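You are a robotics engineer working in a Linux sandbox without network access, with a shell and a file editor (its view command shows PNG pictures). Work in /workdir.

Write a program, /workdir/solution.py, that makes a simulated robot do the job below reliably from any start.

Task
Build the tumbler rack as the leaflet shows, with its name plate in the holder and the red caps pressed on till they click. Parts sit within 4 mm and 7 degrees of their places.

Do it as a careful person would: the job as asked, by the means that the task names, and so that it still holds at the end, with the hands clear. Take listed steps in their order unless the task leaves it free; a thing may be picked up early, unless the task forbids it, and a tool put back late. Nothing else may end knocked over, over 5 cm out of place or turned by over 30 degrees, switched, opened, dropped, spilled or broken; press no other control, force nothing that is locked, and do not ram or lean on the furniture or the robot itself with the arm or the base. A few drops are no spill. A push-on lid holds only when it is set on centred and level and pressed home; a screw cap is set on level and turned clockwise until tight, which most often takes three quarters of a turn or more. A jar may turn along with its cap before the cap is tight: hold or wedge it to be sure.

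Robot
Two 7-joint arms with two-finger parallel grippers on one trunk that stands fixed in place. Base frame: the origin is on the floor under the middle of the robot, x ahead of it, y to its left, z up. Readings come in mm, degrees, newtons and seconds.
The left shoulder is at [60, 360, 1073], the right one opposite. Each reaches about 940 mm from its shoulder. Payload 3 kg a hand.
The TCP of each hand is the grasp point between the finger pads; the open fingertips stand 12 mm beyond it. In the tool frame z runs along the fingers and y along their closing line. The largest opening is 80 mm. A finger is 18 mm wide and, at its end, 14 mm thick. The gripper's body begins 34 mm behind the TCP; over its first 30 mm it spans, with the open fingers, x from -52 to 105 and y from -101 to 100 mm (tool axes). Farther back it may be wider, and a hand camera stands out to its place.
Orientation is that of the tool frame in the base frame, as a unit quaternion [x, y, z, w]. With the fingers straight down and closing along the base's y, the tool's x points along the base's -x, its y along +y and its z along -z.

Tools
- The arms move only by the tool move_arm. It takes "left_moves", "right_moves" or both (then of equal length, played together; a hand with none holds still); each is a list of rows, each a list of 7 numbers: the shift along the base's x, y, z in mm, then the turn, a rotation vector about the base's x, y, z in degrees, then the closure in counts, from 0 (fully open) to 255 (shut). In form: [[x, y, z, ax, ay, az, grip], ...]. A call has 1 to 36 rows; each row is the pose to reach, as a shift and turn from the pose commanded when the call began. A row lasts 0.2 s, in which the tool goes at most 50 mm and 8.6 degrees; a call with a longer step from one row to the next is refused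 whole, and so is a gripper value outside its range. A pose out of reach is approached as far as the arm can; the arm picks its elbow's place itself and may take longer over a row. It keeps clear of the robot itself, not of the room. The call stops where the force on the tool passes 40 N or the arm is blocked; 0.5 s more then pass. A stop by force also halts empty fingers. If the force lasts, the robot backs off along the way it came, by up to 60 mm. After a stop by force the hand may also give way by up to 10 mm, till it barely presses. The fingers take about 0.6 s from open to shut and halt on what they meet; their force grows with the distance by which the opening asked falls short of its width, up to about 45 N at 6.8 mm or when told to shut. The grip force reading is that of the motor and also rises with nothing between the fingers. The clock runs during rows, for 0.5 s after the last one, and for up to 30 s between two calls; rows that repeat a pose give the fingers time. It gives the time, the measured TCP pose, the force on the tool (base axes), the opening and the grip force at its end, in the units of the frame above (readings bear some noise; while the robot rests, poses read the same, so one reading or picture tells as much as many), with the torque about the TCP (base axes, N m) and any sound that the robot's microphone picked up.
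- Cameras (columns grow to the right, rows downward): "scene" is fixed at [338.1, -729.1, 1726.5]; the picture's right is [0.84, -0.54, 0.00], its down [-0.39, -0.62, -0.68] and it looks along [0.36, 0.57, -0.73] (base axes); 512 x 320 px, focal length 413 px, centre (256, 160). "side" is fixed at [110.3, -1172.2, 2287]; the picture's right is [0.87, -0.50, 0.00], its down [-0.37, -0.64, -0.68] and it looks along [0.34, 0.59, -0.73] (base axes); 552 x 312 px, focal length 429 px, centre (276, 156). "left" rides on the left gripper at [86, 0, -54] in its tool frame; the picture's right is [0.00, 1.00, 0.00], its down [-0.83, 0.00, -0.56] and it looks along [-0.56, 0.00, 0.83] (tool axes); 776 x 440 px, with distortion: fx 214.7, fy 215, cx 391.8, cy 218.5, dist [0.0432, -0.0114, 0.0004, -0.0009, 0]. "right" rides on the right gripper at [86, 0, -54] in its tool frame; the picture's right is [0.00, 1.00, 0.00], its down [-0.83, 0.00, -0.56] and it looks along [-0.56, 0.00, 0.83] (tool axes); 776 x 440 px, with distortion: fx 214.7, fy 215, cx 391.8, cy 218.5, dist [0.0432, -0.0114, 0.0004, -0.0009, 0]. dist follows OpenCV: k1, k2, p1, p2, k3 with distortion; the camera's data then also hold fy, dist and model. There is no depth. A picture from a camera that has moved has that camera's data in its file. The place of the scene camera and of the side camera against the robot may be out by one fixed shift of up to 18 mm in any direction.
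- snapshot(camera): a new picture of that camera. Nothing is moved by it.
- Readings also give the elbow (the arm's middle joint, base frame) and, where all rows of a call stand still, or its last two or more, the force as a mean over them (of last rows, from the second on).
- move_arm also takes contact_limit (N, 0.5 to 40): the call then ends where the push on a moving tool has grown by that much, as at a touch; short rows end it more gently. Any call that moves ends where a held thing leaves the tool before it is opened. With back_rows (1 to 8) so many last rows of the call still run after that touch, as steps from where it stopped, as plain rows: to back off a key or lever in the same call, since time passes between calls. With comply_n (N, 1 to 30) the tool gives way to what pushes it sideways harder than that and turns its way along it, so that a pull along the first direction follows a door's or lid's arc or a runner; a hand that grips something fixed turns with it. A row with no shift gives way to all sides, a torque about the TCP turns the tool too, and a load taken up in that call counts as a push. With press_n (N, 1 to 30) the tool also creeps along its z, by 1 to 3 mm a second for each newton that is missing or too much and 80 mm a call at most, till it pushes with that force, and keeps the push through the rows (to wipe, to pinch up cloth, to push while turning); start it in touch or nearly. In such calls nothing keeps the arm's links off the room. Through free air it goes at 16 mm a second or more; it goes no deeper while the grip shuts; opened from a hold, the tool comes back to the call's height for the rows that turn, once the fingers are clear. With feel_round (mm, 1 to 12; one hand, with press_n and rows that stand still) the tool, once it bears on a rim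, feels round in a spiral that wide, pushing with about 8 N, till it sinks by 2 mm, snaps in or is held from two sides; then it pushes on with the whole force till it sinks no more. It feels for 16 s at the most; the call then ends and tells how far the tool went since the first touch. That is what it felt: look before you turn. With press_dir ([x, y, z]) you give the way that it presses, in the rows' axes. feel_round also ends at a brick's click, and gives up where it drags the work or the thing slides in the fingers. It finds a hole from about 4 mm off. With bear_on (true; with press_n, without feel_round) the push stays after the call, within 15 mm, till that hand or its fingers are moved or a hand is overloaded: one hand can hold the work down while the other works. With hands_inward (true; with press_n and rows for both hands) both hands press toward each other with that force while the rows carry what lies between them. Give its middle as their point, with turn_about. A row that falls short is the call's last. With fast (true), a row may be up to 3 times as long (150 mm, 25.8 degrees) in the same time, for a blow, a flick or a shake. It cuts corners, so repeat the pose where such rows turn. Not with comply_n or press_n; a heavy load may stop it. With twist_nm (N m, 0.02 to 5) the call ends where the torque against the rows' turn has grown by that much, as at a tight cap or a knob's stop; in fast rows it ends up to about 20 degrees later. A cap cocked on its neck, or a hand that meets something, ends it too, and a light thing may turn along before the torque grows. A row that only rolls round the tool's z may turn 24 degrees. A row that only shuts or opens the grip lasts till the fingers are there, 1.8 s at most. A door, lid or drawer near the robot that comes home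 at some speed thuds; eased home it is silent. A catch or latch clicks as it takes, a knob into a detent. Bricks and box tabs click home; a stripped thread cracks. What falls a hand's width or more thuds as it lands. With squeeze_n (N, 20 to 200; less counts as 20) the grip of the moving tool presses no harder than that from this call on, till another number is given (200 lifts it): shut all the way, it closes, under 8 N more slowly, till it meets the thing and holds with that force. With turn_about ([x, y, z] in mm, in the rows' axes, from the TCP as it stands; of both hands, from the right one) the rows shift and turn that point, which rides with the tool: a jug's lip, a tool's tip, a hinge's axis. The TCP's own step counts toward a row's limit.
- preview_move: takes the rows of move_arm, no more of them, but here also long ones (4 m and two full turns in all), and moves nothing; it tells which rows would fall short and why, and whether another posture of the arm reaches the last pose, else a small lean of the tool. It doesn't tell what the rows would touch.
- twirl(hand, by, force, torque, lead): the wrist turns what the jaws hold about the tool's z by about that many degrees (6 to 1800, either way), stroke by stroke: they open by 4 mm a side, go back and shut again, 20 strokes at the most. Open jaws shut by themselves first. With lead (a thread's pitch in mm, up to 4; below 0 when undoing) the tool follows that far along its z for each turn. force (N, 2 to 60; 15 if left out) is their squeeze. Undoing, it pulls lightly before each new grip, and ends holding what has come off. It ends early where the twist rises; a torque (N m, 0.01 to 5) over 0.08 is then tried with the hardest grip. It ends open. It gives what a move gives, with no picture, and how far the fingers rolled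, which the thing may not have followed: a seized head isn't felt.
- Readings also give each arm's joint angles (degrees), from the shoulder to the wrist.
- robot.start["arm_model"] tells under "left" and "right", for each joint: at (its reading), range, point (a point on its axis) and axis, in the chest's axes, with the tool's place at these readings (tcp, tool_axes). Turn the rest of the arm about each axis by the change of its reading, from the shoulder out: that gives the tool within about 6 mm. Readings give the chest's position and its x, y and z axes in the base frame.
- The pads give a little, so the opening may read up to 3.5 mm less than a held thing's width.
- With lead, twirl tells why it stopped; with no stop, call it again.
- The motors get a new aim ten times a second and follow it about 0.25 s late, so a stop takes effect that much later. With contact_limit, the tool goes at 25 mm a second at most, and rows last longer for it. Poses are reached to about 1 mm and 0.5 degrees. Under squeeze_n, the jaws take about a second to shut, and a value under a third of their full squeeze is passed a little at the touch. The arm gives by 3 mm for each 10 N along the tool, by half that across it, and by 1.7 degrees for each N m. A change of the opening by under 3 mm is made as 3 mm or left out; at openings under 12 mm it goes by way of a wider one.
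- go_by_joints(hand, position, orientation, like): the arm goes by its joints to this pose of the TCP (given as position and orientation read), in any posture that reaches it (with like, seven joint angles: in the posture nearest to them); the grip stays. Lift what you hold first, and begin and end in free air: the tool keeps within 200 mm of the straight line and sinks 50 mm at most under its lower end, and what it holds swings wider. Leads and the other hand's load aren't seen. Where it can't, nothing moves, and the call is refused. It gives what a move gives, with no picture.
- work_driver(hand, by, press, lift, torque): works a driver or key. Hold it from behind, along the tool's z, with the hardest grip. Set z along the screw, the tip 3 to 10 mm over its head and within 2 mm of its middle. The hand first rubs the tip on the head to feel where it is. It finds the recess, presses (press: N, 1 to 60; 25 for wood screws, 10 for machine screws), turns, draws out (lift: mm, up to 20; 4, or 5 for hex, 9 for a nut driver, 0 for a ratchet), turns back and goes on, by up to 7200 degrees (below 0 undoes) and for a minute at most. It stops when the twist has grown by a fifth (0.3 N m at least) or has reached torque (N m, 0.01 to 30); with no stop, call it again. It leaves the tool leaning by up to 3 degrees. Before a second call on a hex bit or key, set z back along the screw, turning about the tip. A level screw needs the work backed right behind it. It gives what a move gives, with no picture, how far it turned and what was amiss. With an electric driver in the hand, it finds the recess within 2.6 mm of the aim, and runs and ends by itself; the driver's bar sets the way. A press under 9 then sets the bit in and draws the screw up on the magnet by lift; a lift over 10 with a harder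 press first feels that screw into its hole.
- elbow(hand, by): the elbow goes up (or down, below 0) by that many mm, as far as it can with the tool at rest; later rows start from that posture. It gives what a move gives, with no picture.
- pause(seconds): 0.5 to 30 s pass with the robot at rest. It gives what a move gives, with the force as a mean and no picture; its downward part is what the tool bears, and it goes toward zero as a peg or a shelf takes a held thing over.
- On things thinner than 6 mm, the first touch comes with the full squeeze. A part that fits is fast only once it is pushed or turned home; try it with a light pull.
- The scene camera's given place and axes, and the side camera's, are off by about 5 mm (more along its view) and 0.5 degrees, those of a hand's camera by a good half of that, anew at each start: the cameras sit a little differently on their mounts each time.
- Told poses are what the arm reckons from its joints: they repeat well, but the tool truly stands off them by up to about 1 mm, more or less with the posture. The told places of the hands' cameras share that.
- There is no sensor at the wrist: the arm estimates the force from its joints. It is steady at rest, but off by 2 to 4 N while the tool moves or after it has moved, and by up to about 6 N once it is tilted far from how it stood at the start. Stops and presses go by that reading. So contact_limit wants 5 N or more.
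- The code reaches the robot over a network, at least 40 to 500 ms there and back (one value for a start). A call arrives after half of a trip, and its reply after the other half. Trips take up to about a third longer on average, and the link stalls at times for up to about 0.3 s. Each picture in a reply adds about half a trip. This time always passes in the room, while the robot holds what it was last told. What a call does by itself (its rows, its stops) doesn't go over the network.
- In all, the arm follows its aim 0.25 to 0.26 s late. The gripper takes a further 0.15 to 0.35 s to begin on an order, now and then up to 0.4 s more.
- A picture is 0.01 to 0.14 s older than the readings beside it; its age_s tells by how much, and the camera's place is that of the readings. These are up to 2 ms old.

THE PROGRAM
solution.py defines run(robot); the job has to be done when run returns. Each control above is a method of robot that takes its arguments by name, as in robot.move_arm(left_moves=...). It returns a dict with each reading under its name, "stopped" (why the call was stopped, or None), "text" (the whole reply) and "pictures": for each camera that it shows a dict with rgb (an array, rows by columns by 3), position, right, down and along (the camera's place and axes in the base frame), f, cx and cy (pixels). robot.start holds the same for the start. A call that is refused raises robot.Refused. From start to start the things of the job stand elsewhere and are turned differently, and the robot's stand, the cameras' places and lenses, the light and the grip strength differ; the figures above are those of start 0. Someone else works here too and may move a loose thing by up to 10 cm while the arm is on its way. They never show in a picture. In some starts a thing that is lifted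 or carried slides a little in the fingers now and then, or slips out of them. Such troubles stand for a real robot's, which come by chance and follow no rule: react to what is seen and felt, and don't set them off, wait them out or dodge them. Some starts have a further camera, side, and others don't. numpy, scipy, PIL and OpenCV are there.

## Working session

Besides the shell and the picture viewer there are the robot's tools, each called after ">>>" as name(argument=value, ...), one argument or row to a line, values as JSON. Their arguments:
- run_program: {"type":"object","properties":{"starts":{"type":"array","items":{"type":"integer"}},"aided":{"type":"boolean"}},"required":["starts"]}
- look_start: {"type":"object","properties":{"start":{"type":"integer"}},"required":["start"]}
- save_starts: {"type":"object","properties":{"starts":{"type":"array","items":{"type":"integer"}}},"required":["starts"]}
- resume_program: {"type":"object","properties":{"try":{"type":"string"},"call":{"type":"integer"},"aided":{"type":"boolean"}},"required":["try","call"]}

Start 0 reads:
time_s: 0.0
left_position: [623.1, 256.3, 995.2]
left_orientation: [0.0, 1.0, 0.0, 0.0]
left_force: [0.0, 0.0, 0.0]
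left_moment: [0.0, 0.0, 0.0]
left_finger_gap: 80.1
left_finger_force: 0.0
left_joint angles: [5.7, 8.9, 4.8, 118.9, -1.0, 52.2, 11.1]
left_elbow: [189.1, 340.0, 1372.1]
right_position: [359.2, -654.1, 1016.0]
right_orientation: [0.0, 1.0, 0.0, -0.001]
right_force: [0.0, 0.0, 0.0]
right_moment: [0.0, 0.0, 0.0]
right_finger_gap: 80.1
right_finger_force: 0.0
right_joint angles: [-44.4, -18.0, 0.0, 146.8, 0.0, 51.3, -44.4]
right_elbow: [46.0, -347.0, 1399.0]
chest position: [-0.0, -0.0, 1073.2]
chest axes: [[1.0, -0.0004, 0.0], [0.0004, 1.0, 0.0], [0.0, 0.0, 1.0]]
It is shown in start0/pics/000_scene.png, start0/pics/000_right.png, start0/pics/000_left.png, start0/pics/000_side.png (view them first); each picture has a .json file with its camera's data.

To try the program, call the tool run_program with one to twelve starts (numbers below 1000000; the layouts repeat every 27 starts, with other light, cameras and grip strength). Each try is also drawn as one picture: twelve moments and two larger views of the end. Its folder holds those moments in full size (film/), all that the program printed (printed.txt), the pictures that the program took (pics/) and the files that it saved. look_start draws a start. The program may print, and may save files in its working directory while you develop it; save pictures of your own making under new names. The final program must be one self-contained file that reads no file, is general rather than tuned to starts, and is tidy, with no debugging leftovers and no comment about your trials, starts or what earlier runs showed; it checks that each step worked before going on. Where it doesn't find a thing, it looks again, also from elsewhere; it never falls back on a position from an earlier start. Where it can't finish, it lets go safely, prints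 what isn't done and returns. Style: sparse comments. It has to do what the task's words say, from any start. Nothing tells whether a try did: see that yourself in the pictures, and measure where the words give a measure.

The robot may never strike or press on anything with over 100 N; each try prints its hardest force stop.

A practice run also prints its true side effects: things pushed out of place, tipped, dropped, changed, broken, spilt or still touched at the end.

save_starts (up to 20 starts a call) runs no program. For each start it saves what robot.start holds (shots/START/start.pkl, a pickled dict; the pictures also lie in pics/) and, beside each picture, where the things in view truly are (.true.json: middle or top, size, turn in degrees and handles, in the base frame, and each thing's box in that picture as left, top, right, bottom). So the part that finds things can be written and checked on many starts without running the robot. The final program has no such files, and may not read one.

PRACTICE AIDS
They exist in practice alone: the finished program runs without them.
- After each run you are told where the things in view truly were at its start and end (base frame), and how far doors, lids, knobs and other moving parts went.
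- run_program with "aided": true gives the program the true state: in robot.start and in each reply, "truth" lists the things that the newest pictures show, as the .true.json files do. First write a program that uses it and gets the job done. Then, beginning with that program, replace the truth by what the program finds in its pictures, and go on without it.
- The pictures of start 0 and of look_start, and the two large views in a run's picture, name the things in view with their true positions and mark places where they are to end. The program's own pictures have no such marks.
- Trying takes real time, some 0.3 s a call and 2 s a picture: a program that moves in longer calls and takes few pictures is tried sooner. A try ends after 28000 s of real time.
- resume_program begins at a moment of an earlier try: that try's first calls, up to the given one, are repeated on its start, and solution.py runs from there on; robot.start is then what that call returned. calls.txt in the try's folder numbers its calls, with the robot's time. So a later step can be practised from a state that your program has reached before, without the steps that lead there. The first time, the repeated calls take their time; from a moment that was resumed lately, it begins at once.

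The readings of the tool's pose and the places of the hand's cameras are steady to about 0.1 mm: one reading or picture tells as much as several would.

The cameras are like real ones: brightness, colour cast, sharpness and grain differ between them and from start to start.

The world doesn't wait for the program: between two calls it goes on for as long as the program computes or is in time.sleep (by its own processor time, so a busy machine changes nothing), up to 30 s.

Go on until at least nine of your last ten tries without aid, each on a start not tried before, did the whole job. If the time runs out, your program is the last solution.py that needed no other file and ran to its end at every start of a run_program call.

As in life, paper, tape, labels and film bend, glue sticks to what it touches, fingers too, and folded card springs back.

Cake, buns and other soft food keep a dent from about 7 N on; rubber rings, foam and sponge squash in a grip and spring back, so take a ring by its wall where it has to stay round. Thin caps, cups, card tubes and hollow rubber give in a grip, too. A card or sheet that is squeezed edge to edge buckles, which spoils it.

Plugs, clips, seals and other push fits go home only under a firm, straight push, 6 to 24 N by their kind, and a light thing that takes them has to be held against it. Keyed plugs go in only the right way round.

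```bash
cd /workdir; ls -laR . | head -50; cat start0/pics/*.json; nproc; free -g; python3 -c "import cv2, scipy, numpy; print(cv2.__version__, scipy.__version__, numpy.__version__)"; python3 --version; pip list 2>/dev/null
```

```text
.:
total 16
drwxr-xr-x  4 agent agent 4096 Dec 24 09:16 .
drwxr-xr-x 22 root  root  4096 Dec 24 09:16 ..
drwxr-xr-x  2 agent agent 4096 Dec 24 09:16 pics
drwxr-xr-x  3 agent agent 4096 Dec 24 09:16 start0

./pics:
total 8
drwxr-xr-x 2 agent agent 4096 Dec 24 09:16 .
drwxr-xr-x 4 agent agent 4096 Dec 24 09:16 ..

./start0:
total 12
drwxr-xr-x 3 agent agent 4096 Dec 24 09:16 .
drwxr-xr-x 4 agent agent 4096 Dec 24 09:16 ..
drwxr-xr-x 2 agent agent 4096 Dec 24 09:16 pics

./start0/pics:
total 1592
drwxr-xr-x 2 agent agent   4096 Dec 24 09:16 .
drwxr-xr-x 3 agent agent   4096 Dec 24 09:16 ..
-rw-r--r-- 1 agent agent    271 Jan  1  1970 000_left.json
-rw-r--r-- 1 agent agent 469357 Jan  1  1970 000_left.png
-rw-r--r-- 1 agent agent    274 Jan  1  1970 000_right.json
-rw-r--r-- 1 agent agent 509499 Jan  1  1970 000_right.png
-rw-r--r-- 1 agent agent    195 Jan  1  1970 000_scene.json
-rw-r--r-- 1 agent agent 282907 Jan  1  1970 000_scene.png
-rw-r--r-- 1 agent agent    197 Jan  1  1970 000_side.json
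-rw-r--r-- 1 agent agent 333490 Jan  1  1970 000_side.png
{"position": [535.8, 256.9, 1049.9], "right": [0.0009, 1.0, 0.0001], "down": [0.827, -0.0008, 0.5622], "along": [0.5622, -0.0005, -0.827], "f": 214.7, "cx": 391.8, "cy": 218.5, "fy": 215.0, "dist": [0.0432, -0.0114, 0.0004, -0.0009, 0], "model": "radial", "age_s": 0.082}{"position": [274.1, -655.4, 1070.1], "right": [0.0007, 1.0, -0.0001], "down": [0.8275, -0.0005, 0.5613], "along": [0.5613, -0.0004, -0.8275], "f": 214.7, "cx": 391.8, "cy": 218.5, "fy": 215.0, "dist": [0.0432, -0.0114, 0.0004, -0.0009, 0], "model": "radial", "age_s": 0.07}{"position": [338.1, -729.1, 1726.5], "right": [0.844, -0.5364, 0.0], "down": [-0.3932, -0.6188, -0.6801], "along": [0.3647, 0.574, -0.7332], "f": 413.4, "cx": 256.0, "cy": 160.0, "age_s": 0.076}{"position": [110.3, -1172.2, 2287.0], "right": [0.8654, -0.5011, 0.0], "down": [-0.3678, -0.6352, -0.6792], "along": [0.3403, 0.5878, -0.734], "f": 428.6, "cx": 276.0, "cy": 156.0, "age_s": 0.096}2
               total        used        free      shared  buff/cache   available
Mem:               3           0           3           0           0           3
Swap:              0           0           0
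4.12.0 1.16.1 2.3.5
Python 3.13.15
```

View /workdir/start0/pics/000_scene.png

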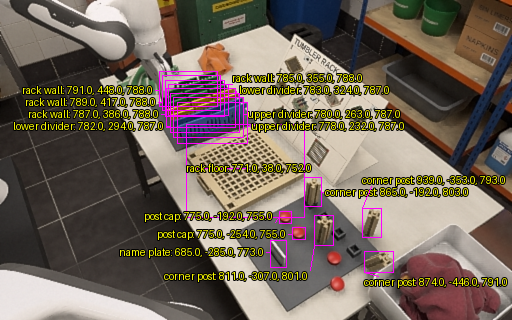

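View /workdir/start0/pics/000_right.png

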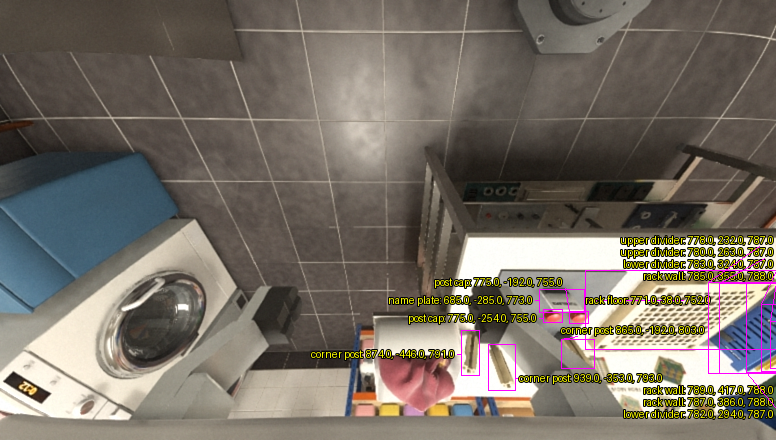

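View /workdir/start0/pics/000_left.png

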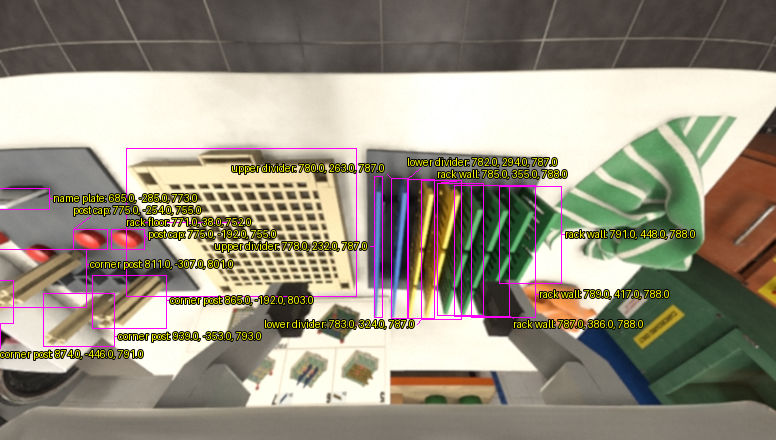

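View /workdir/start0/pics/000_side.png

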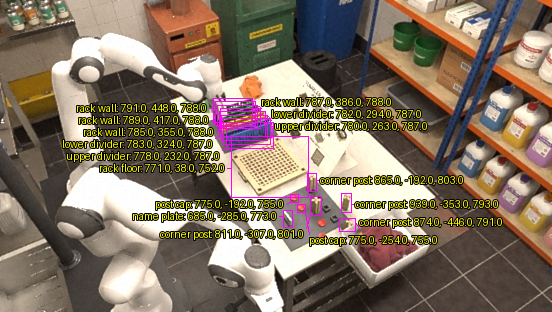

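>>> save_starts(
  starts=[0,1,2,3,4,5,6,7,8,9,10,11,12,13,14,15,16,17,18,19],
)

```text
shots/0: start.pkl, pics/000_scene.true.json, pics/000_right.true.json, pics/000_left.true.json, pics/000_side.true.json
shots/1: start.pkl, pics/000_scene.true.json, pics/000_right.true.json, pics/000_left.true.json, pics/000_side.true.json
shots/2: start.pkl, pics/000_scene.true.json, pics/000_right.true.json, pics/000_left.true.json, pics/000_side.true.json
shots/3: start.pkl, pics/000_scene.true.json, pics/000_right.true.json, pics/000_left.true.json, pics/000_side.true.json
shots/4: start.pkl, pics/000_scene.true.json, pics/000_right.true.json, pics/000_left.true.json, pics/000_side.true.json
shots/5: start.pkl, pics/000_scene.true.json, pics/000_right.true.json, pics/000_left.true.json, pics/000_side.true.json
shots/6: start.pkl, pics/000_scene.true.json, pics/000_right.true.json, pics/000_left.true.json, pics/000_side.true.json
shots/7: start.pkl, pics/000_scene.true.json, pics/000_right.true.json, pics/000_left.true.json, pics/000_side.true.json
shots/8: start.pkl, pics/000_scene.true.json, pics/000_right.true.json, pics/000_left.true.json, pics/000_side.true.json
shots/9: start.pkl, pics/000_scene.true.json, pics/000_right.true.json, pics/000_left.true.json, pics/000_side.true.json
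shots/10: start.pkl, pics/000_scene.true.json, pics/000_right.true.json, pics/000_left.true.json, pics/000_side.true.json
shots/11: start.pkl, pics/000_scene.true.json, pics/000_right.true.json, pics/000_left.true.json, pics/000_side.true.json
shots/12: start.pkl, pics/000_scene.true.json, pics/000_right.true.json, pics/000_left.true.json, pics/000_side.true.json
shots/13: start.pkl, pics/000_scene.true.json, pics/000_right.true.json, pics/000_left.true.json, pics/000_side.true.json
shots/14: start.pkl, pics/000_scene.true.json, pics/000_right.true.json, pics/000_left.true.json, pics/000_side.true.json
shots/15: start.pkl, pics/000_scene.true.json, pics/000_right.true.json, pics/000_left.true.json, pics/000_side.true.json
shots/16: start.pkl, pics/000_scene.true.json, pics/000_right.true.json, pics/000_left.true.json, pics/000_side.true.json
shots/17: start.pkl, pics/000_scene.true.json, pics/000_right.true.json, pics/000_left.true.json, pics/000_side.true.json
shots/18: start.pkl, pics/000_scene.true.json, pics/000_right.true.json, pics/000_left.true.json, pics/000_side.true.json
shots/19: start.pkl, pics/000_scene.true.json, pics/000_right.true.json, pics/000_left.true.json, pics/000_side.true.json
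```

>>> save_starts(
  starts=[20,21,22,23,24,25,26,27,28,29],
)

```text
shots/20: start.pkl, pics/000_scene.true.json, pics/000_right.true.json, pics/000_left.true.json, pics/000_side.true.json
shots/21: start.pkl, pics/000_scene.true.json, pics/000_right.true.json, pics/000_left.true.json, pics/000_side.true.json
shots/22: start.pkl, pics/000_scene.true.json, pics/000_right.true.json, pics/000_left.true.json, pics/000_side.true.json
shots/23: start.pkl, pics/000_scene.true.json, pics/000_right.true.json, pics/000_left.true.json, pics/000_side.true.json
shots/24: start.pkl, pics/000_scene.true.json, pics/000_right.true.json, pics/000_left.true.json, pics/000_side.true.json
shots/25: start.pkl, pics/000_scene.true.json, pics/000_right.true.json, pics/000_left.true.json, pics/000_side.true.json
shots/26: start.pkl, pics/000_scene.true.json, pics/000_right.true.json, pics/000_left.true.json, pics/000_side.true.json
shots/27: start.pkl, pics/000_scene.true.json, pics/000_right.true.json, pics/000_left.true.json, pics/000_side.true.json
shots/28: start.pkl, pics/000_scene.true.json, pics/000_right.true.json, pics/000_left.true.json, pics/000_side.true.json
shots/29: start.pkl, pics/000_scene.true.json, pics/000_right.true.json, pics/000_left.true.json, pics/000_side.true.json
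```

```bash
cd /workdir; ls shots/0 shots/0/pics; cat shots/0/pics/000_scene.true.json; echo; python3 -c "
import pickle
s=pickle.load(open('shots/0/start.pkl','rb'))
for k,v in s.items():
    if k=='pictures':
        for c,p in v.items(): print(c,{a:(b if a!='rgb' else b.shape) for a,b in p.items()})
    else: print(k,':',v)
"
```

```text
shots/0:
pics
start.pkl

shots/0/pics:
000_left.json
000_left.png
000_left.true.json
000_right.json
000_right.png
000_right.true.json
000_scene.json
000_scene.png
000_scene.true.json
000_side.json
000_side.png
000_side.true.json
{"time_s": 0.0, "things": [{"name": "rack floor", "centre": [771.0, 38.0, 752.0], "size": [270.0, 284.0, 24.0], "yaw": -89.0, "tilt": 0, "foot_top_z": [740.0, 764.0], "box": [186, 124, 304, 217]}, {"name": "corner post", "centre": [865.0, -192.0, 803.0], "size": [28.0, 28.0, 107.0], "yaw": -90.0, "tilt": 0, "foot_top_z": [750.0, 857.0], "box": [304, 177, 321, 206]}, {"name": "corner post", "centre": [939.0, -353.0, 793.0], "size": [28.0, 28.0, 107.0], "yaw": 128.0, "tilt": 0, "foot_top_z": [740.0, 847.0], "box": [362, 208, 381, 237]}, {"name": "corner post", "centre": [811.0, -307.0, 801.0], "size": [28.0, 28.0, 107.0], "yaw": 106.0, "tilt": 0, "foot_top_z": [748.0, 855.0], "box": [314, 215, 333, 245]}, {"name": "corner post", "centre": [874.0, -446.0, 791.0], "size": [28.0, 28.0, 107.0], "yaw": 1.0, "tilt": 23, "foot_top_z": [737.0, 846.0], "box": [364, 251, 393, 272]}, {"name": "rack wall", "centre": [791.0, 448.0, 788.0], "size": [218.0, 6.0, 79.0], "yaw": -4.0, "tilt": 0, "foot_top_z": [748.0, 827.0], "box": [159, 71, 217, 106]}, {"name": "rack wall", "centre": [789.0, 417.0, 788.0], "size": [218.0, 6.0, 79.0], "yaw": -4.0, "tilt": 0, "foot_top_z": [748.0, 827.0], "box": [162, 75, 220, 110]}, {"name": "rack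 wall", "centre": [787.0, 386.0, 788.0], "size": [218.0, 6.0, 79.0], "yaw": -4.0, "tilt": 0, "foot_top_z": [748.0, 827.0], "box": [165, 80, 224, 116]}, {"name": "rack wall", "centre": [785.0, 355.0, 788.0], "size": [218.0, 6.0, 79.0], "yaw": -4.0, "tilt": 0, "foot_top_z": [748.0, 827.0], "box": [168, 84, 228, 115]}, {"name": "lower divider", "centre": [783.0, 324.0, 787.0], "size": [252.0, 5.0, 78.0], "yaw": -4.0, "tilt": 0, "foot_top_z": [748.0, 826.0], "box": [166, 88, 235, 127]}, {"name": "upper divider", "centre": [780.0, 263.0, 787.0], "size": [252.0, 5.0, 78.0], "yaw": -4.0, "tilt": 0, "foot_top_z": [748.0, 826.0], "box": [173, 97, 243, 137]}, {"name": "lower divider", "centre": [782.0, 294.0, 787.0], "size": [252.0, 5.0, 78.0], "yaw": -4.0, "tilt": 0, "foot_top_z": [748.0, 826.0], "box": [170, 93, 239, 132]}, {"name": "upper divider", "centre": [778.0, 232.0, 787.0], "size": [252.0, 5.0, 78.0], "yaw": -4.0, "tilt": 0, "foot_top_z": [748.0, 826.0], "box": [177, 102, 247, 143]}, {"name": "name plate", "centre": [685.0, -285.0, 773.0], "size": [60.0, 5.0, 50.0], "yaw": -90.0, "tilt": 0, "foot_top_z": [748.0, 798.0], "box": [270, 240, 286, 267]}, {"name": "post cap", "centre": [775.0, -192.0, 755.0], "size": [34.0, 34.0, 15.0], "yaw": -90.0, "tilt": 0, "foot_top_z": [748.0, 763.0], "box": [279, 211, 291, 223]}, {"name": "post cap", "centre": [775.0, -254.0, 755.0], "size": [34.0, 34.0, 15.0], "yaw": -90.0, "tilt": 0, "foot_top_z": [748.0, 763.0], "box": [292, 227, 305, 239]}]}
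stopped : None
text : time_s: 0.0
left_position: [623.1, 256.3, 995.2]
left_orientation: [0.0, 1.0, 0.0, 0.0]
left_force: [0.0, 0.0, 0.0]
left_moment: [0.0, 0.0, 0.0]
left_finger_gap: 80.1
left_finger_force: 0.0
left_joint angles: [5.7, 8.9, 4.8, 118.9, -1.0, 52.2, 11.1]
left_elbow: [189.1, 340.0, 1372.1]
right_position: [359.2, -654.1, 1016.0]
right_orientation: [0.0, 1.0, 0.0, -0.001]
right_force: [0.0, 0.0, 0.0]
right_moment: [0.0, 0.0, 0.0]
right_finger_gap: 80.1
right_finger_force: 0.0
right_joint angles: [-44.4, -18.0, 0.0, 146.8, 0.0, 51.3, -44.4]
right_elbow: [46.0, -347.0, 1399.0]
chest position: [-0.0, -0.0, 1073.2]
chest axes: [[1.0, -0.0004, 0.0], [0.0004, 1.0, 0.0], [0.0, 0.0, 1.0]]
time_s : 0.0
left_position : [623.1, 256.3, 995.2]
left_orientation : [0.0, 1.0, 0.0, 0.0]
left_force : [0.0, 0.0, 0.0]
left_moment : [0.0, 0.0, 0.0]
left_finger_gap : 80.1
left_finger_force : 0.0
left_joint angles : [5.7, 8.9, 4.8, 118.9, -1.0, 52.2, 11.1]
left_elbow : [189.1, 340.0, 1372.1]
right_position : [359.2, -654.1, 1016.0]
right_orientation : [0.0, 1.0, 0.0, -0.001]
right_force : [0.0, 0.0, 0.0]
right_moment : [0.0, 0.0, 0.0]
right_finger_gap : 80.1
right_finger_force : 0.0
right_joint angles : [-44.4, -18.0, 0.0, 146.8, 0.0, 51.3, -44.4]
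right_elbow : [46.0, -347.0, 1399.0]
chest position : [-0.0, -0.0, 1073.2]
chest axes : [[1.0, -0.0004, 0.0], [0.0004, 1.0, 0.0], [0.0, 0.0, 1.0]]
scene {'position': array([ 338.1, -729.1, 1726.5]), 'right': array([ 0.844 , -0.5364,  0.    ]), 'down': array([-0.3932, -0.6188, -0.6801]), 'along': array([ 0.3647,  0.574 , -0.7332]), 'f': 413.4, 'cx': 256.0, 'cy': 160.0, 'age_s': 0.076, 'rgb': (320, 512, 3)}
right {'position': array([ 274.1, -655.4, 1070.1]), 'right': array([ 7.e-04,  1.e+00, -1.e-04]), 'down': array([ 8.275e-01, -5.000e-04,  5.613e-01]), 'along': array([ 5.613e-01, -4.000e-04, -8.275e-01]), 'f': 214.7, 'cx': 391.8, 'cy': 218.5, 'fy': 215.0, 'dist': array([ 0.0432, -0.0114,  0.0004, -0.0009,  0.    ]), 'model': 'radial', 'age_s': 0.07, 'rgb': (440, 776, 3)}
left {'position': array([ 535.8,  256.9, 1049.9]), 'right': array([9.e-04, 1.e+00, 1.e-04]), 'down': array([ 8.270e-01, -8.000e-04,  5.622e-01]), 'along': array([ 5.622e-01, -5.000e-04, -8.270e-01]), 'f': 214.7, 'cx': 391.8, 'cy': 218.5, 'fy': 215.0, 'dist': array([ 0.0432, -0.0114,  0.0004, -0.0009,  0.    ]), 'model': 'radial', 'age_s': 0.082, 'rgb': (440, 776, 3)}
side {'position': array([  110.3, -1172.2,  2287. ]), 'right': array([ 0.8654, -0.5011,  0.    ]), 'down': array([-0.3678, -0.6352, -0.6792]), 'along': array([ 0.3403,  0.5878, -0.734 ]), 'f': 428.6, 'cx': 276.0, 'cy': 156.0, 'age_s': 0.096, 'rgb': (312, 552, 3)}
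arm_model : {'left': {'at': [5.72, 8.94, 4.84, 118.89, -0.95, 52.21, 11.08], 'range': [[-164.0, 164.0], [-99.0, 99.0], [-164.0, 164.0], [6.0, 174.0], [-164.0, 164.0], [-33.0, 179.0], [-209.0, 119.0]], 'point': [[60.0, 360.0, 0.0], [60.0, 360.0, 0.0], [108.9, 355.1, 312.2], [189.0, 340.1, 299.4], [536.6, 273.3, 129.2], [536.6, 273.3, 129.2], [623.0, 256.4, 22.2]], 'axis': [[0.0, 0.0, -1.0], [0.0997, 0.995, 0.0], [-0.1547, 0.0155, -0.9878], [0.1823, 0.9832, -0.0131], [-0.7754, 0.152, 0.6129], [0.1924, 0.9813, 0.0], [0.0001, -0.0001, 1.0]], 'slides': [False, False, False, False, False, False, False], 'tcp': [622.9, 256.4, -77.8], 'tool_axes': [[-1.0, 0.0002, 0.0001], [0.0002, 1.0, 0.0001], [-0.0001, 0.0001, -1.0]]}, 'right': {'at': [-44.42, -18.0, -0.03, 146.75, -0.05, 51.31, -44.43], 'range': [[-164.0, 164.0], [-99.0, 99.0], [-164.0, 164.0], [6.0, 174.0], [-164.0, 164.0], [-33.0, 179.0], [-209.0, 119.0]], 'point': [[60.0, -360.0, 0.0], [60.0, -360.0, 0.0], [-9.7, -291.7, 300.5], [46.3, -346.6, 326.0], [297.0, -592.5, 150.0], [297.0, -592.5, 150.0], [359.7, -654.0, 42.9]], 'axis': [[0.0, 0.0, 1.0], [0.6999, 0.7143, 0.0], [-0.2207, 0.2162, 0.9511], [0.7002, 0.7139, 0.0002], [0.5568, -0.546, -0.626], [0.6999, 0.7143, -0.0005], [-0.0011, 0.0004, -1.0]], 'slides': [False, False, False, False, False, False, False], 'tcp': [359.6, -654.0, -57.1], 'tool_axes': [[-1.0, -0.0003, 0.0011], [-0.0003, 1.0, 0.0004], [-0.0011, 0.0004, -1.0]]}}
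```

```bash
cd /workdir; mkdir -p v; cat > up.py <<'E'
import sys
from PIL import Image
# up.py in out scale [l t r b]
im=Image.open(sys.argv[1]).convert('RGB')
s=float(sys.argv[3])
if len(sys.argv)>4: im=im.crop(tuple(int(a) for a in sys.argv[4:8]))
im.resize((int(im.width*s),int(im.height*s)),Image.LANCZOS).save(sys.argv[2])
E
python3 up.py shots/0/pics/000_scene.png v/a.png 4 130 20 430 320; python3 up.py shots/0/pics/000_left.png v/b.png 2
python3 - <<'E'
import json,pickle,glob
for s in range(30):
    st=pickle.load(open(f'/workdir/shots/{s}/start.pkl','rb'))
    T={}
    for f in glob.glob(f'/workdir/shots/{s}/pics/*.true.json'):
        for t in json.load(open(f))['things']:
            T[(t['name'],tuple(t['centre']))]=t
    print('---',s,st['left_position'],st['right_position'],st['chest position'],list(st['pictures']))
    if s<4 or s==27:
      for k in sorted(T): t=T[k]; print('  ',t['name'],t['centre'],t['size'],t['yaw'],t['tilt'],t['foot_top_z'])
    else:
      for k in sorted(T):
        t=T[k]
        if t['name']=='rack floor': print('  ',t['name'],t['centre'],t['size'],t['yaw'],t['tilt'],t['foot_top_z'], len(T))
E
```

```text
--- 0 [623.1, 256.3, 995.2] [359.2, -654.1, 1016.0] [-0.0, -0.0, 1073.2] ['scene', 'right', 'left', 'side']
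   corner post [811.0, -307.0, 801.0] [28.0, 28.0, 107.0] 106.0 0 [748.0, 855.0]
   corner post [865.0, -192.0, 803.0] [28.0, 28.0, 107.0] -90.0 0 [750.0, 857.0]
   corner post [874.0, -446.0, 791.0] [28.0, 28.0, 107.0] 1.0 23 [737.0, 846.0]
   corner post [939.0, -353.0, 793.0] [28.0, 28.0, 107.0] 128.0 0 [740.0, 847.0]
   lower divider [782.0, 294.0, 787.0] [252.0, 5.0, 78.0] -4.0 0 [748.0, 826.0]
   lower divider [783.0, 324.0, 787.0] [252.0, 5.0, 78.0] -4.0 0 [748.0, 826.0]
   name plate [685.0, -285.0, 773.0] [60.0, 5.0, 50.0] -90.0 0 [748.0, 798.0]
   post cap [775.0, -254.0, 755.0] [34.0, 34.0, 15.0] -90.0 0 [748.0, 763.0]
   post cap [775.0, -192.0, 755.0] [34.0, 34.0, 15.0] -90.0 0 [748.0, 763.0]
   rack floor [771.0, 38.0, 752.0] [270.0, 284.0, 24.0] -89.0 0 [740.0, 764.0]
   rack wall [785.0, 355.0, 788.0] [218.0, 6.0, 79.0] -4.0 0 [748.0, 827.0]
   rack wall [787.0, 386.0, 788.0] [218.0, 6.0, 79.0] -4.0 0 [748.0, 827.0]
   rack wall [789.0, 417.0, 788.0] [218.0, 6.0, 79.0] -4.0 0 [748.0, 827.0]
   rack wall [791.0, 448.0, 788.0] [218.0, 6.0, 79.0] -4.0 0 [748.0, 827.0]
   upper divider [778.0, 232.0, 787.0] [252.0, 5.0, 78.0] -4.0 0 [748.0, 826.0]
   upper divider [780.0, 263.0, 787.0] [252.0, 5.0, 78.0] -4.0 0 [748.0, 826.0]
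--- 1 [630.5, 227.4, 1078.2] [508.6, -248.6, 1092.1] [-0.1, 0.1, 1072.8] ['scene', 'right', 'left', 'side']
   corner post [791.0, -441.0, 793.0] [28.0, 28.0, 107.0] -58.0 0 [740.0, 847.0]
   corner post [810.0, -247.0, 801.0] [28.0, 28.0, 107.0] -83.0 0 [748.0, 855.0]
   corner post [813.0, -328.0, 801.0] [28.0, 28.0, 107.0] 75.0 0 [748.0, 855.0]
   corner post [904.0, -313.0, 801.0] [28.0, 28.0, 107.0] -91.0 0 [748.0, 855.0]
   lower divider [775.0, 288.0, 787.0] [252.0, 5.0, 78.0] 0.0 0 [748.0, 826.0]
   lower divider [775.0, 319.0, 787.0] [252.0, 5.0, 78.0] 0.0 0 [748.0, 826.0]
   name plate [685.0, -285.0, 773.0] [60.0, 5.0, 50.0] -90.0 0 [748.0, 798.0]
   post cap [829.0, -185.0, 755.0] [34.0, 34.0, 15.0] -63.0 0 [748.0, 763.0]
   post cap [920.0, -391.0, 755.0] [34.0, 34.0, 15.0] -43.0 0 [748.0, 763.0]
   rack floor [777.0, 3.0, 752.0] [270.0, 284.0, 24.0] -91.0 0 [740.0, 764.0]
   rack wall [775.0, 350.0, 788.0] [218.0, 6.0, 79.0] 0.0 0 [748.0, 827.0]
   rack wall [775.0, 381.0, 788.0] [218.0, 6.0, 79.0] 0.0 0 [748.0, 827.0]
   rack wall [775.0, 412.0, 788.0] [218.0, 6.0, 79.0] 0.0 0 [748.0, 827.0]
   rack wall [775.0, 443.0, 788.0] [218.0, 6.0, 79.0] 0.0 0 [748.0, 827.0]
   upper divider [775.0, 226.0, 787.0] [252.0, 5.0, 78.0] 0.0 0 [748.0, 826.0]
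   upper divider [775.0, 257.0, 787.0] [252.0, 5.0, 78.0] 0.0 0 [748.0, 826.0]
--- 2 [612.5, 212.0, 992.7] [601.5, -215.3, 1009.3] [0.1, 0.0, 1073.1] ['scene', 'right', 'left', 'side']
   corner post [790.0, -445.0, 793.0] [28.0, 28.0, 107.0] -80.0 0 [740.0, 847.0]
   corner post [865.0, -192.0, 803.0] [28.0, 28.0, 107.0] -90.0 0 [750.0, 857.0]
   corner post [936.0, -420.0, 793.0] [28.0, 28.0, 107.0] -22.0 0 [740.0, 847.0]
   corner post [943.0, -341.0, 793.0] [28.0, 28.0, 107.0] 19.0 0 [740.0, 847.0]
   lower divider [779.0, 296.0, 787.0] [252.0, 5.0, 78.0] -5.0 0 [748.0, 826.0]
   lower divider [782.0, 327.0, 787.0] [252.0, 5.0, 78.0] -5.0 0 [748.0, 826.0]
   name plate [685.0, -285.0, 773.0] [60.0, 5.0, 50.0] -90.0 0 [748.0, 798.0]
   post cap [762.0, -194.0, 755.0] [34.0, 34.0, 15.0] 39.0 0 [748.0, 763.0]
   post cap [830.0, -289.0, 755.0] [34.0, 34.0, 15.0] 33.0 0 [748.0, 763.0]
   rack floor [776.0, 39.0, 752.0] [270.0, 284.0, 24.0] -92.0 0 [740.0, 764.0]
   rack wall [785.0, 358.0, 788.0] [218.0, 6.0, 79.0] -5.0 0 [748.0, 827.0]
   rack wall [787.0, 389.0, 788.0] [218.0, 6.0, 79.0] -5.0 0 [748.0, 827.0]
   rack wall [790.0, 420.0, 788.0] [218.0, 6.0, 79.0] -5.0 0 [748.0, 827.0]
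   rack wall [793.0, 451.0, 788.0] [218.0, 6.0, 79.0] -5.0 0 [748.0, 827.0]
   upper divider [774.0, 234.0, 787.0] [252.0, 5.0, 78.0] -5.0 0 [748.0, 826.0]
   upper divider [777.0, 265.0, 787.0] [252.0, 5.0, 78.0] -5.0 0 [748.0, 826.0]
--- 3 [619.7, 178.5, 986.9] [512.7, -194.4, 1071.0] [0.1, 0.0, 1072.7] ['scene', 'right', 'left', 'side']
   corner post [770.0, -314.0, 801.0] [28.0, 28.0, 107.0] -63.0 0 [748.0, 855.0]
   corner post [865.0, -192.0, 803.0] [28.0, 28.0, 107.0] -90.0 0 [750.0, 857.0]
   corner post [920.0, -398.0, 801.0] [28.0, 28.0, 107.0] 148.0 0 [748.0, 855.0]
   corner post [943.0, -305.0, 793.0] [28.0, 28.0, 107.0] -52.0 0 [740.0, 847.0]
   lower divider [768.0, 296.0, 787.0] [252.0, 5.0, 78.0] 0.0 0 [748.0, 826.0]
   lower divider [768.0, 327.0, 787.0] [252.0, 5.0, 78.0] 0.0 0 [748.0, 826.0]
   name plate [685.0, -285.0, 773.0] [60.0, 5.0, 50.0] -90.0 0 [748.0, 798.0]
   post cap [804.0, -194.0, 755.0] [34.0, 34.0, 15.0] -4.0 0 [748.0, 763.0]
   post cap [824.0, -265.0, 755.0] [34.0, 34.0, 15.0] -98.0 0 [748.0, 763.0]
   rack floor [775.0, 25.0, 752.0] [270.0, 284.0, 24.0] -90.0 0 [740.0, 764.0]
   rack wall [768.0, 358.0, 788.0] [218.0, 6.0, 79.0] 0.0 0 [748.0, 827.0]
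   rack wall [768.0, 389.0, 788.0] [218.0, 6.0, 79.0] 0.0 0 [748.0, 827.0]
   rack wall [768.0, 420.0, 788.0] [218.0, 6.0, 79.0] 0.0 0 [748.0, 827.0]
   rack wall [768.0, 451.0, 788.0] [218.0, 6.0, 79.0] 0.0 0 [748.0, 827.0]
   upper divider [768.0, 234.0, 787.0] [252.0, 5.0, 78.0] 0.0 0 [748.0, 826.0]
   upper divider [768.0, 265.0, 787.0] [252.0, 5.0, 78.0] 0.0 0 [748.0, 826.0]
--- 4 [626.1, 299.0, 1004.2] [582.3, -187.5, 1087.9] [0.1, -0.0, 1072.9] ['scene', 'right', 'left', 'side']
   rack floor [774.0, 77.0, 752.0] [270.0, 284.0, 24.0] -87.0 0 [740.0, 764.0] 16
--- 5 [387.9, 622.4, 991.6] [345.0, -668.0, 1047.0] [0.2, 0.0, 1073.0] ['scene', 'right', 'left', 'side']
   rack floor [775.0, -25.0, 752.0] [270.0, 284.0, 24.0] -90.0 0 [740.0, 764.0] 16
--- 6 [636.7, 158.5, 991.3] [562.0, -263.2, 1029.6] [-0.1, -0.0, 1073.2] ['scene', 'right', 'left', 'side']
   rack floor [775.0, -24.0, 752.0] [270.0, 284.0, 24.0] -90.0 0 [740.0, 764.0] 16
--- 7 [532.0, 184.2, 1039.0] [451.4, -733.1, 1000.5] [0.0, 0.0, 1073.0] ['scene', 'right', 'left', 'side']
   rack floor [775.0, 25.0, 752.0] [270.0, 284.0, 24.0] -90.0 0 [740.0, 764.0] 16
--- 8 [393.6, 615.1, 991.0] [571.0, -270.7, 1094.7] [0.0, 0.0, 1073.1] ['scene', 'right', 'left', 'side']
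   rack floor [775.0, -41.0, 752.0] [270.0, 284.0, 24.0] -86.0 0 [740.0, 764.0] 16
--- 9 [519.5, 205.7, 1043.8] [630.5, -303.1, 1072.0] [0.1, 0.1, 1073.0] ['scene', 'right', 'left', 'side']
   rack floor [771.0, 14.0, 752.0] [270.0, 284.0, 24.0] -94.0 0 [740.0, 764.0] 16
--- 10 [642.7, 249.6, 1026.7] [344.6, -668.8, 1010.6] [0.1, 0.1, 1072.9] ['scene', 'right', 'left', 'side']
   rack floor [771.0, -8.0, 752.0] [270.0, 284.0, 24.0] -97.0 0 [740.0, 764.0] 16
--- 11 [551.2, 287.8, 1073.0] [538.4, -261.4, 1023.0] [-0.1, -0.1, 1073.1] ['scene', 'right', 'left', 'side']
   rack floor [776.0, 27.0, 752.0] [270.0, 284.0, 24.0] 10.0 0 [740.0, 764.0] 16
--- 12 [530.0, 275.4, 1072.6] [584.4, -256.9, 1037.6] [-0.0, 0.1, 1073.0] ['scene', 'right', 'left', 'side']
   rack floor [771.0, 72.0, 752.0] [270.0, 284.0, 24.0] -81.0 0 [740.0, 764.0] 16
--- 13 [494.7, 178.3, 1071.5] [559.2, -314.2, 1013.0] [0.2, -0.3, 1073.1] ['scene', 'right', 'left', 'side']
   rack floor [756.0, 23.0, 752.0] [270.0, 284.0, 24.0] 82.0 0 [740.0, 764.0] 16
--- 14 [559.9, 272.7, 1066.7] [582.5, -204.3, 1057.0] [0.1, 0.0, 1073.0] ['scene', 'right', 'left', 'side']
   rack floor [773.0, 45.0, 752.0] [270.0, 284.0, 24.0] -84.0 0 [740.0, 764.0] 16
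--- 15 [575.1, 201.2, 1068.2] [546.3, -230.8, 1076.9] [0.1, 0.1, 1073.1] ['scene', 'right', 'left', 'side']
   rack floor [776.0, 31.0, 752.0] [270.0, 284.0, 24.0] -87.0 0 [740.0, 764.0] 16
--- 16 [514.5, 166.8, 1065.7] [578.3, -257.3, 1012.0] [-0.1, 0.0, 1073.1] ['scene', 'right', 'left', 'side']
   rack floor [771.0, 23.0, 752.0] [270.0, 284.0, 24.0] -90.0 0 [740.0, 764.0] 16
--- 17 [536.2, 191.5, 1074.7] [605.6, -276.2, 1081.4] [-0.2, -0.0, 1072.9] ['scene', 'right', 'left', 'side']
   rack floor [725.0, 34.0, 752.0] [270.0, 284.0, 24.0] -4.0 0 [740.0, 764.0] 16
--- 18 [590.3, 225.0, 1010.9] [492.5, -275.4, 1091.2] [0.0, 0.0, 1073.1] ['scene', 'right', 'left', 'side']
   rack floor [720.0, -19.0, 752.0] [270.0, 284.0, 24.0] 78.0 0 [740.0, 764.0] 16
--- 19 [482.9, 272.8, 1085.8] [634.7, -246.2, 1026.9] [0.1, -0.0, 1072.9] ['scene', 'right', 'left', 'side']
   rack floor [776.0, 87.0, 752.0] [270.0, 284.0, 24.0] -79.0 0 [740.0, 764.0] 16
--- 20 [656.2, 237.4, 1013.3] [536.9, -176.3, 1060.5] [0.1, 0.1, 1073.0] ['scene', 'right', 'left', 'side']
   rack floor [786.0, 82.0, 752.0] [270.0, 284.0, 24.0] -90.0 0 [740.0, 764.0] 16
--- 21 [631.8, 184.9, 1095.4] [442.1, -743.1, 994.7] [-0.0, 0.1, 1073.1] ['scene', 'right', 'left', 'side']
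   rack floor [730.0, 4.0, 752.0] [270.0, 284.0, 24.0] 87.0 0 [740.0, 764.0] 16
--- 22 [390.8, 618.9, 1015.0] [565.7, -328.7, 1041.0] [0.0, -0.0, 1072.9] ['scene', 'right', 'left', 'side']
   rack floor [723.0, -38.0, 752.0] [270.0, 284.0, 24.0] -93.0 0 [740.0, 764.0] 16
--- 23 [639.7, 232.1, 1050.4] [321.7, -688.7, 1027.3] [0.0, -0.0, 1073.0] ['scene', 'right', 'left', 'side']
   rack floor [776.0, -77.0, 752.0] [270.0, 284.0, 24.0] -84.0 0 [740.0, 764.0] 16
--- 24 [593.7, 211.8, 994.1] [508.8, -211.8, 1051.9] [0.1, 0.0, 1072.8] ['scene', 'right', 'left', 'side']
   rack floor [775.0, 25.0, 752.0] [270.0, 284.0, 24.0] -90.0 0 [740.0, 764.0] 16
--- 25 [588.9, 151.4, 1039.1] [590.4, -326.4, 1081.7] [0.0, 0.0, 1073.1] ['scene', 'right', 'left', 'side']
   rack floor [773.0, -35.0, 752.0] [270.0, 284.0, 24.0] -98.0 0 [740.0, 764.0] 16
--- 26 [548.7, 212.4, 1094.5] [581.0, -266.5, 1094.9] [0.2, -0.0, 1073.1] ['scene', 'right', 'left', 'side']
   rack floor [775.0, 25.0, 752.0] [270.0, 284.0, 24.0] -90.0 0 [740.0, 764.0] 16
--- 27 [606.0, 208.5, 1075.3] [498.2, -259.3, 1010.0] [0.1, 0.0, 1073.0] ['scene', 'right', 'left', 'side']
   corner post [811.0, -307.0, 801.0] [28.0, 28.0, 107.0] 106.0 0 [748.0, 855.0]
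   corner post [865.0, -192.0, 803.0] [28.0, 28.0, 107.0] -90.0 0 [750.0, 857.0]
   corner post [874.0, -446.0, 791.0] [28.0, 28.0, 107.0] 1.0 23 [737.0, 846.0]
   corner post [939.0, -353.0, 793.0] [28.0, 28.0, 107.0] 128.0 0 [740.0, 847.0]
   lower divider [782.0, 294.0, 787.0] [252.0, 5.0, 78.0] -4.0 0 [748.0, 826.0]
   lower divider [783.0, 324.0, 787.0] [252.0, 5.0, 78.0] -4.0 0 [748.0, 826.0]
   name plate [685.0, -285.0, 773.0] [60.0, 5.0, 50.0] -90.0 0 [748.0, 798.0]
   post cap [775.0, -254.0, 755.0] [34.0, 34.0, 15.0] -90.0 0 [748.0, 763.0]
   post cap [775.0, -192.0, 755.0] [34.0, 34.0, 15.0] -90.0 0 [748.0, 763.0]
   rack floor [771.0, 38.0, 752.0] [270.0, 284.0, 24.0] -89.0 0 [740.0, 764.0]
   rack wall [785.0, 355.0, 788.0] [218.0, 6.0, 79.0] -4.0 0 [748.0, 827.0]
   rack wall [787.0, 386.0, 788.0] [218.0, 6.0, 79.0] -4.0 0 [748.0, 827.0]
   rack wall [789.0, 417.0, 788.0] [218.0, 6.0, 79.0] -4.0 0 [748.0, 827.0]
   rack wall [791.0, 448.0, 788.0] [218.0, 6.0, 79.0] -4.0 0 [748.0, 827.0]
   upper divider [778.0, 232.0, 787.0] [252.0, 5.0, 78.0] -4.0 0 [748.0, 826.0]
   upper divider [780.0, 263.0, 787.0] [252.0, 5.0, 78.0] -4.0 0 [748.0, 826.0]
--- 28 [579.5, 231.8, 1063.9] [550.3, -199.7, 1061.8] [0.1, -0.0, 1072.8] ['scene', 'right', 'left', 'side']
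   rack floor [777.0, 3.0, 752.0] [270.0, 284.0, 24.0] -91.0 0 [740.0, 764.0] 16
--- 29 [508.1, 204.6, 1086.3] [613.8, -222.4, 995.6] [0.0, -0.1, 1073.0] ['scene', 'right', 'left', 'side']
   rack floor [776.0, 39.0, 752.0] [270.0, 284.0, 24.0] -92.0 0 [740.0, 764.0] 16
```

View /workdir/v/a.png

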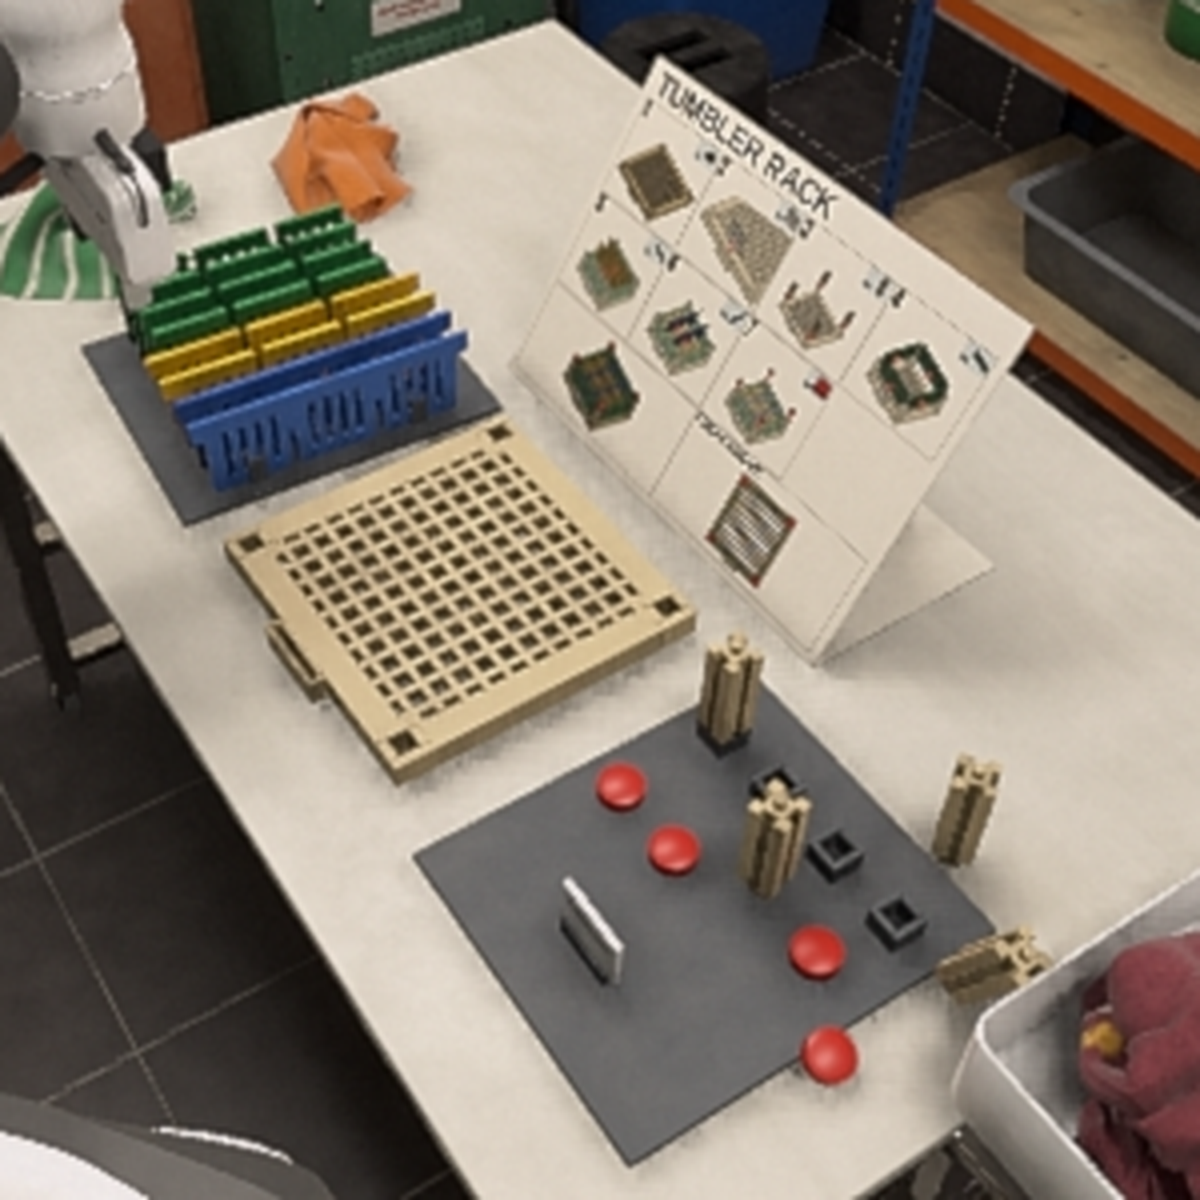

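View /workdir/v/b.png

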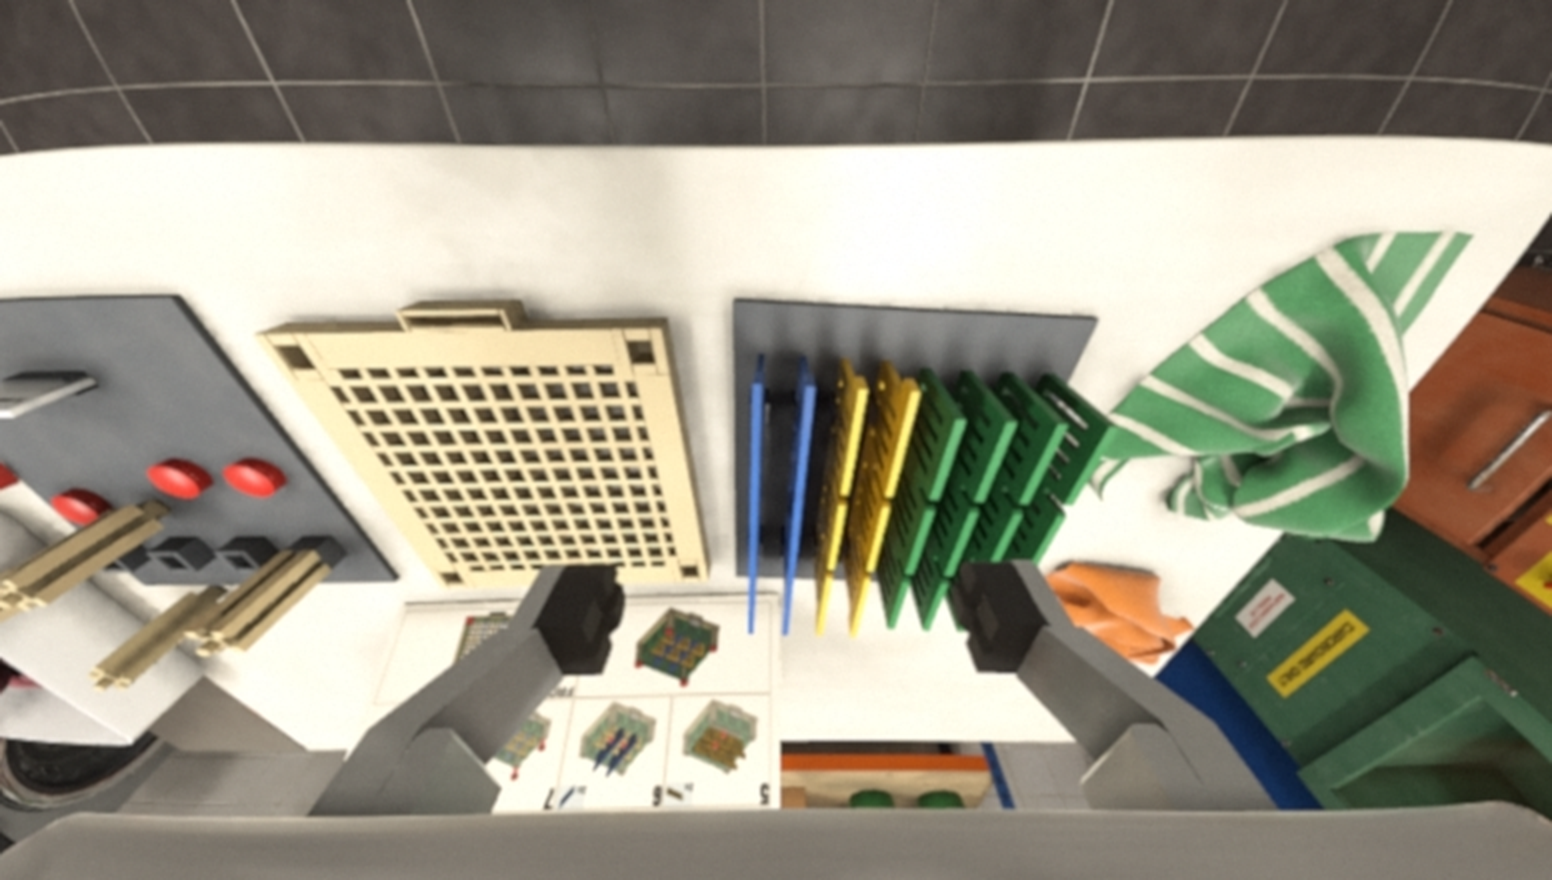

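```bash
cd /workdir; python3 - <<'E'
from PIL import Image, ImageDraw
for k in range(3):
    M=Image.new('RGB',(3*640,3*480))
    for i in range(9):
        s=k*9+i
        im=Image.open(f'shots/{s}/pics/000_scene.png').convert('RGB').crop((90,40,90+373,320)).resize((640,480),Image.LANCZOS)
        ImageDraw.Draw(im).text((5,5),str(s),fill=(255,255,0),font_size=24)
        M.paste(im,((i%3)*640,(i//3)*480))
    M.save(f'v/m{k}.png')
E
```

```text
(no output)
```

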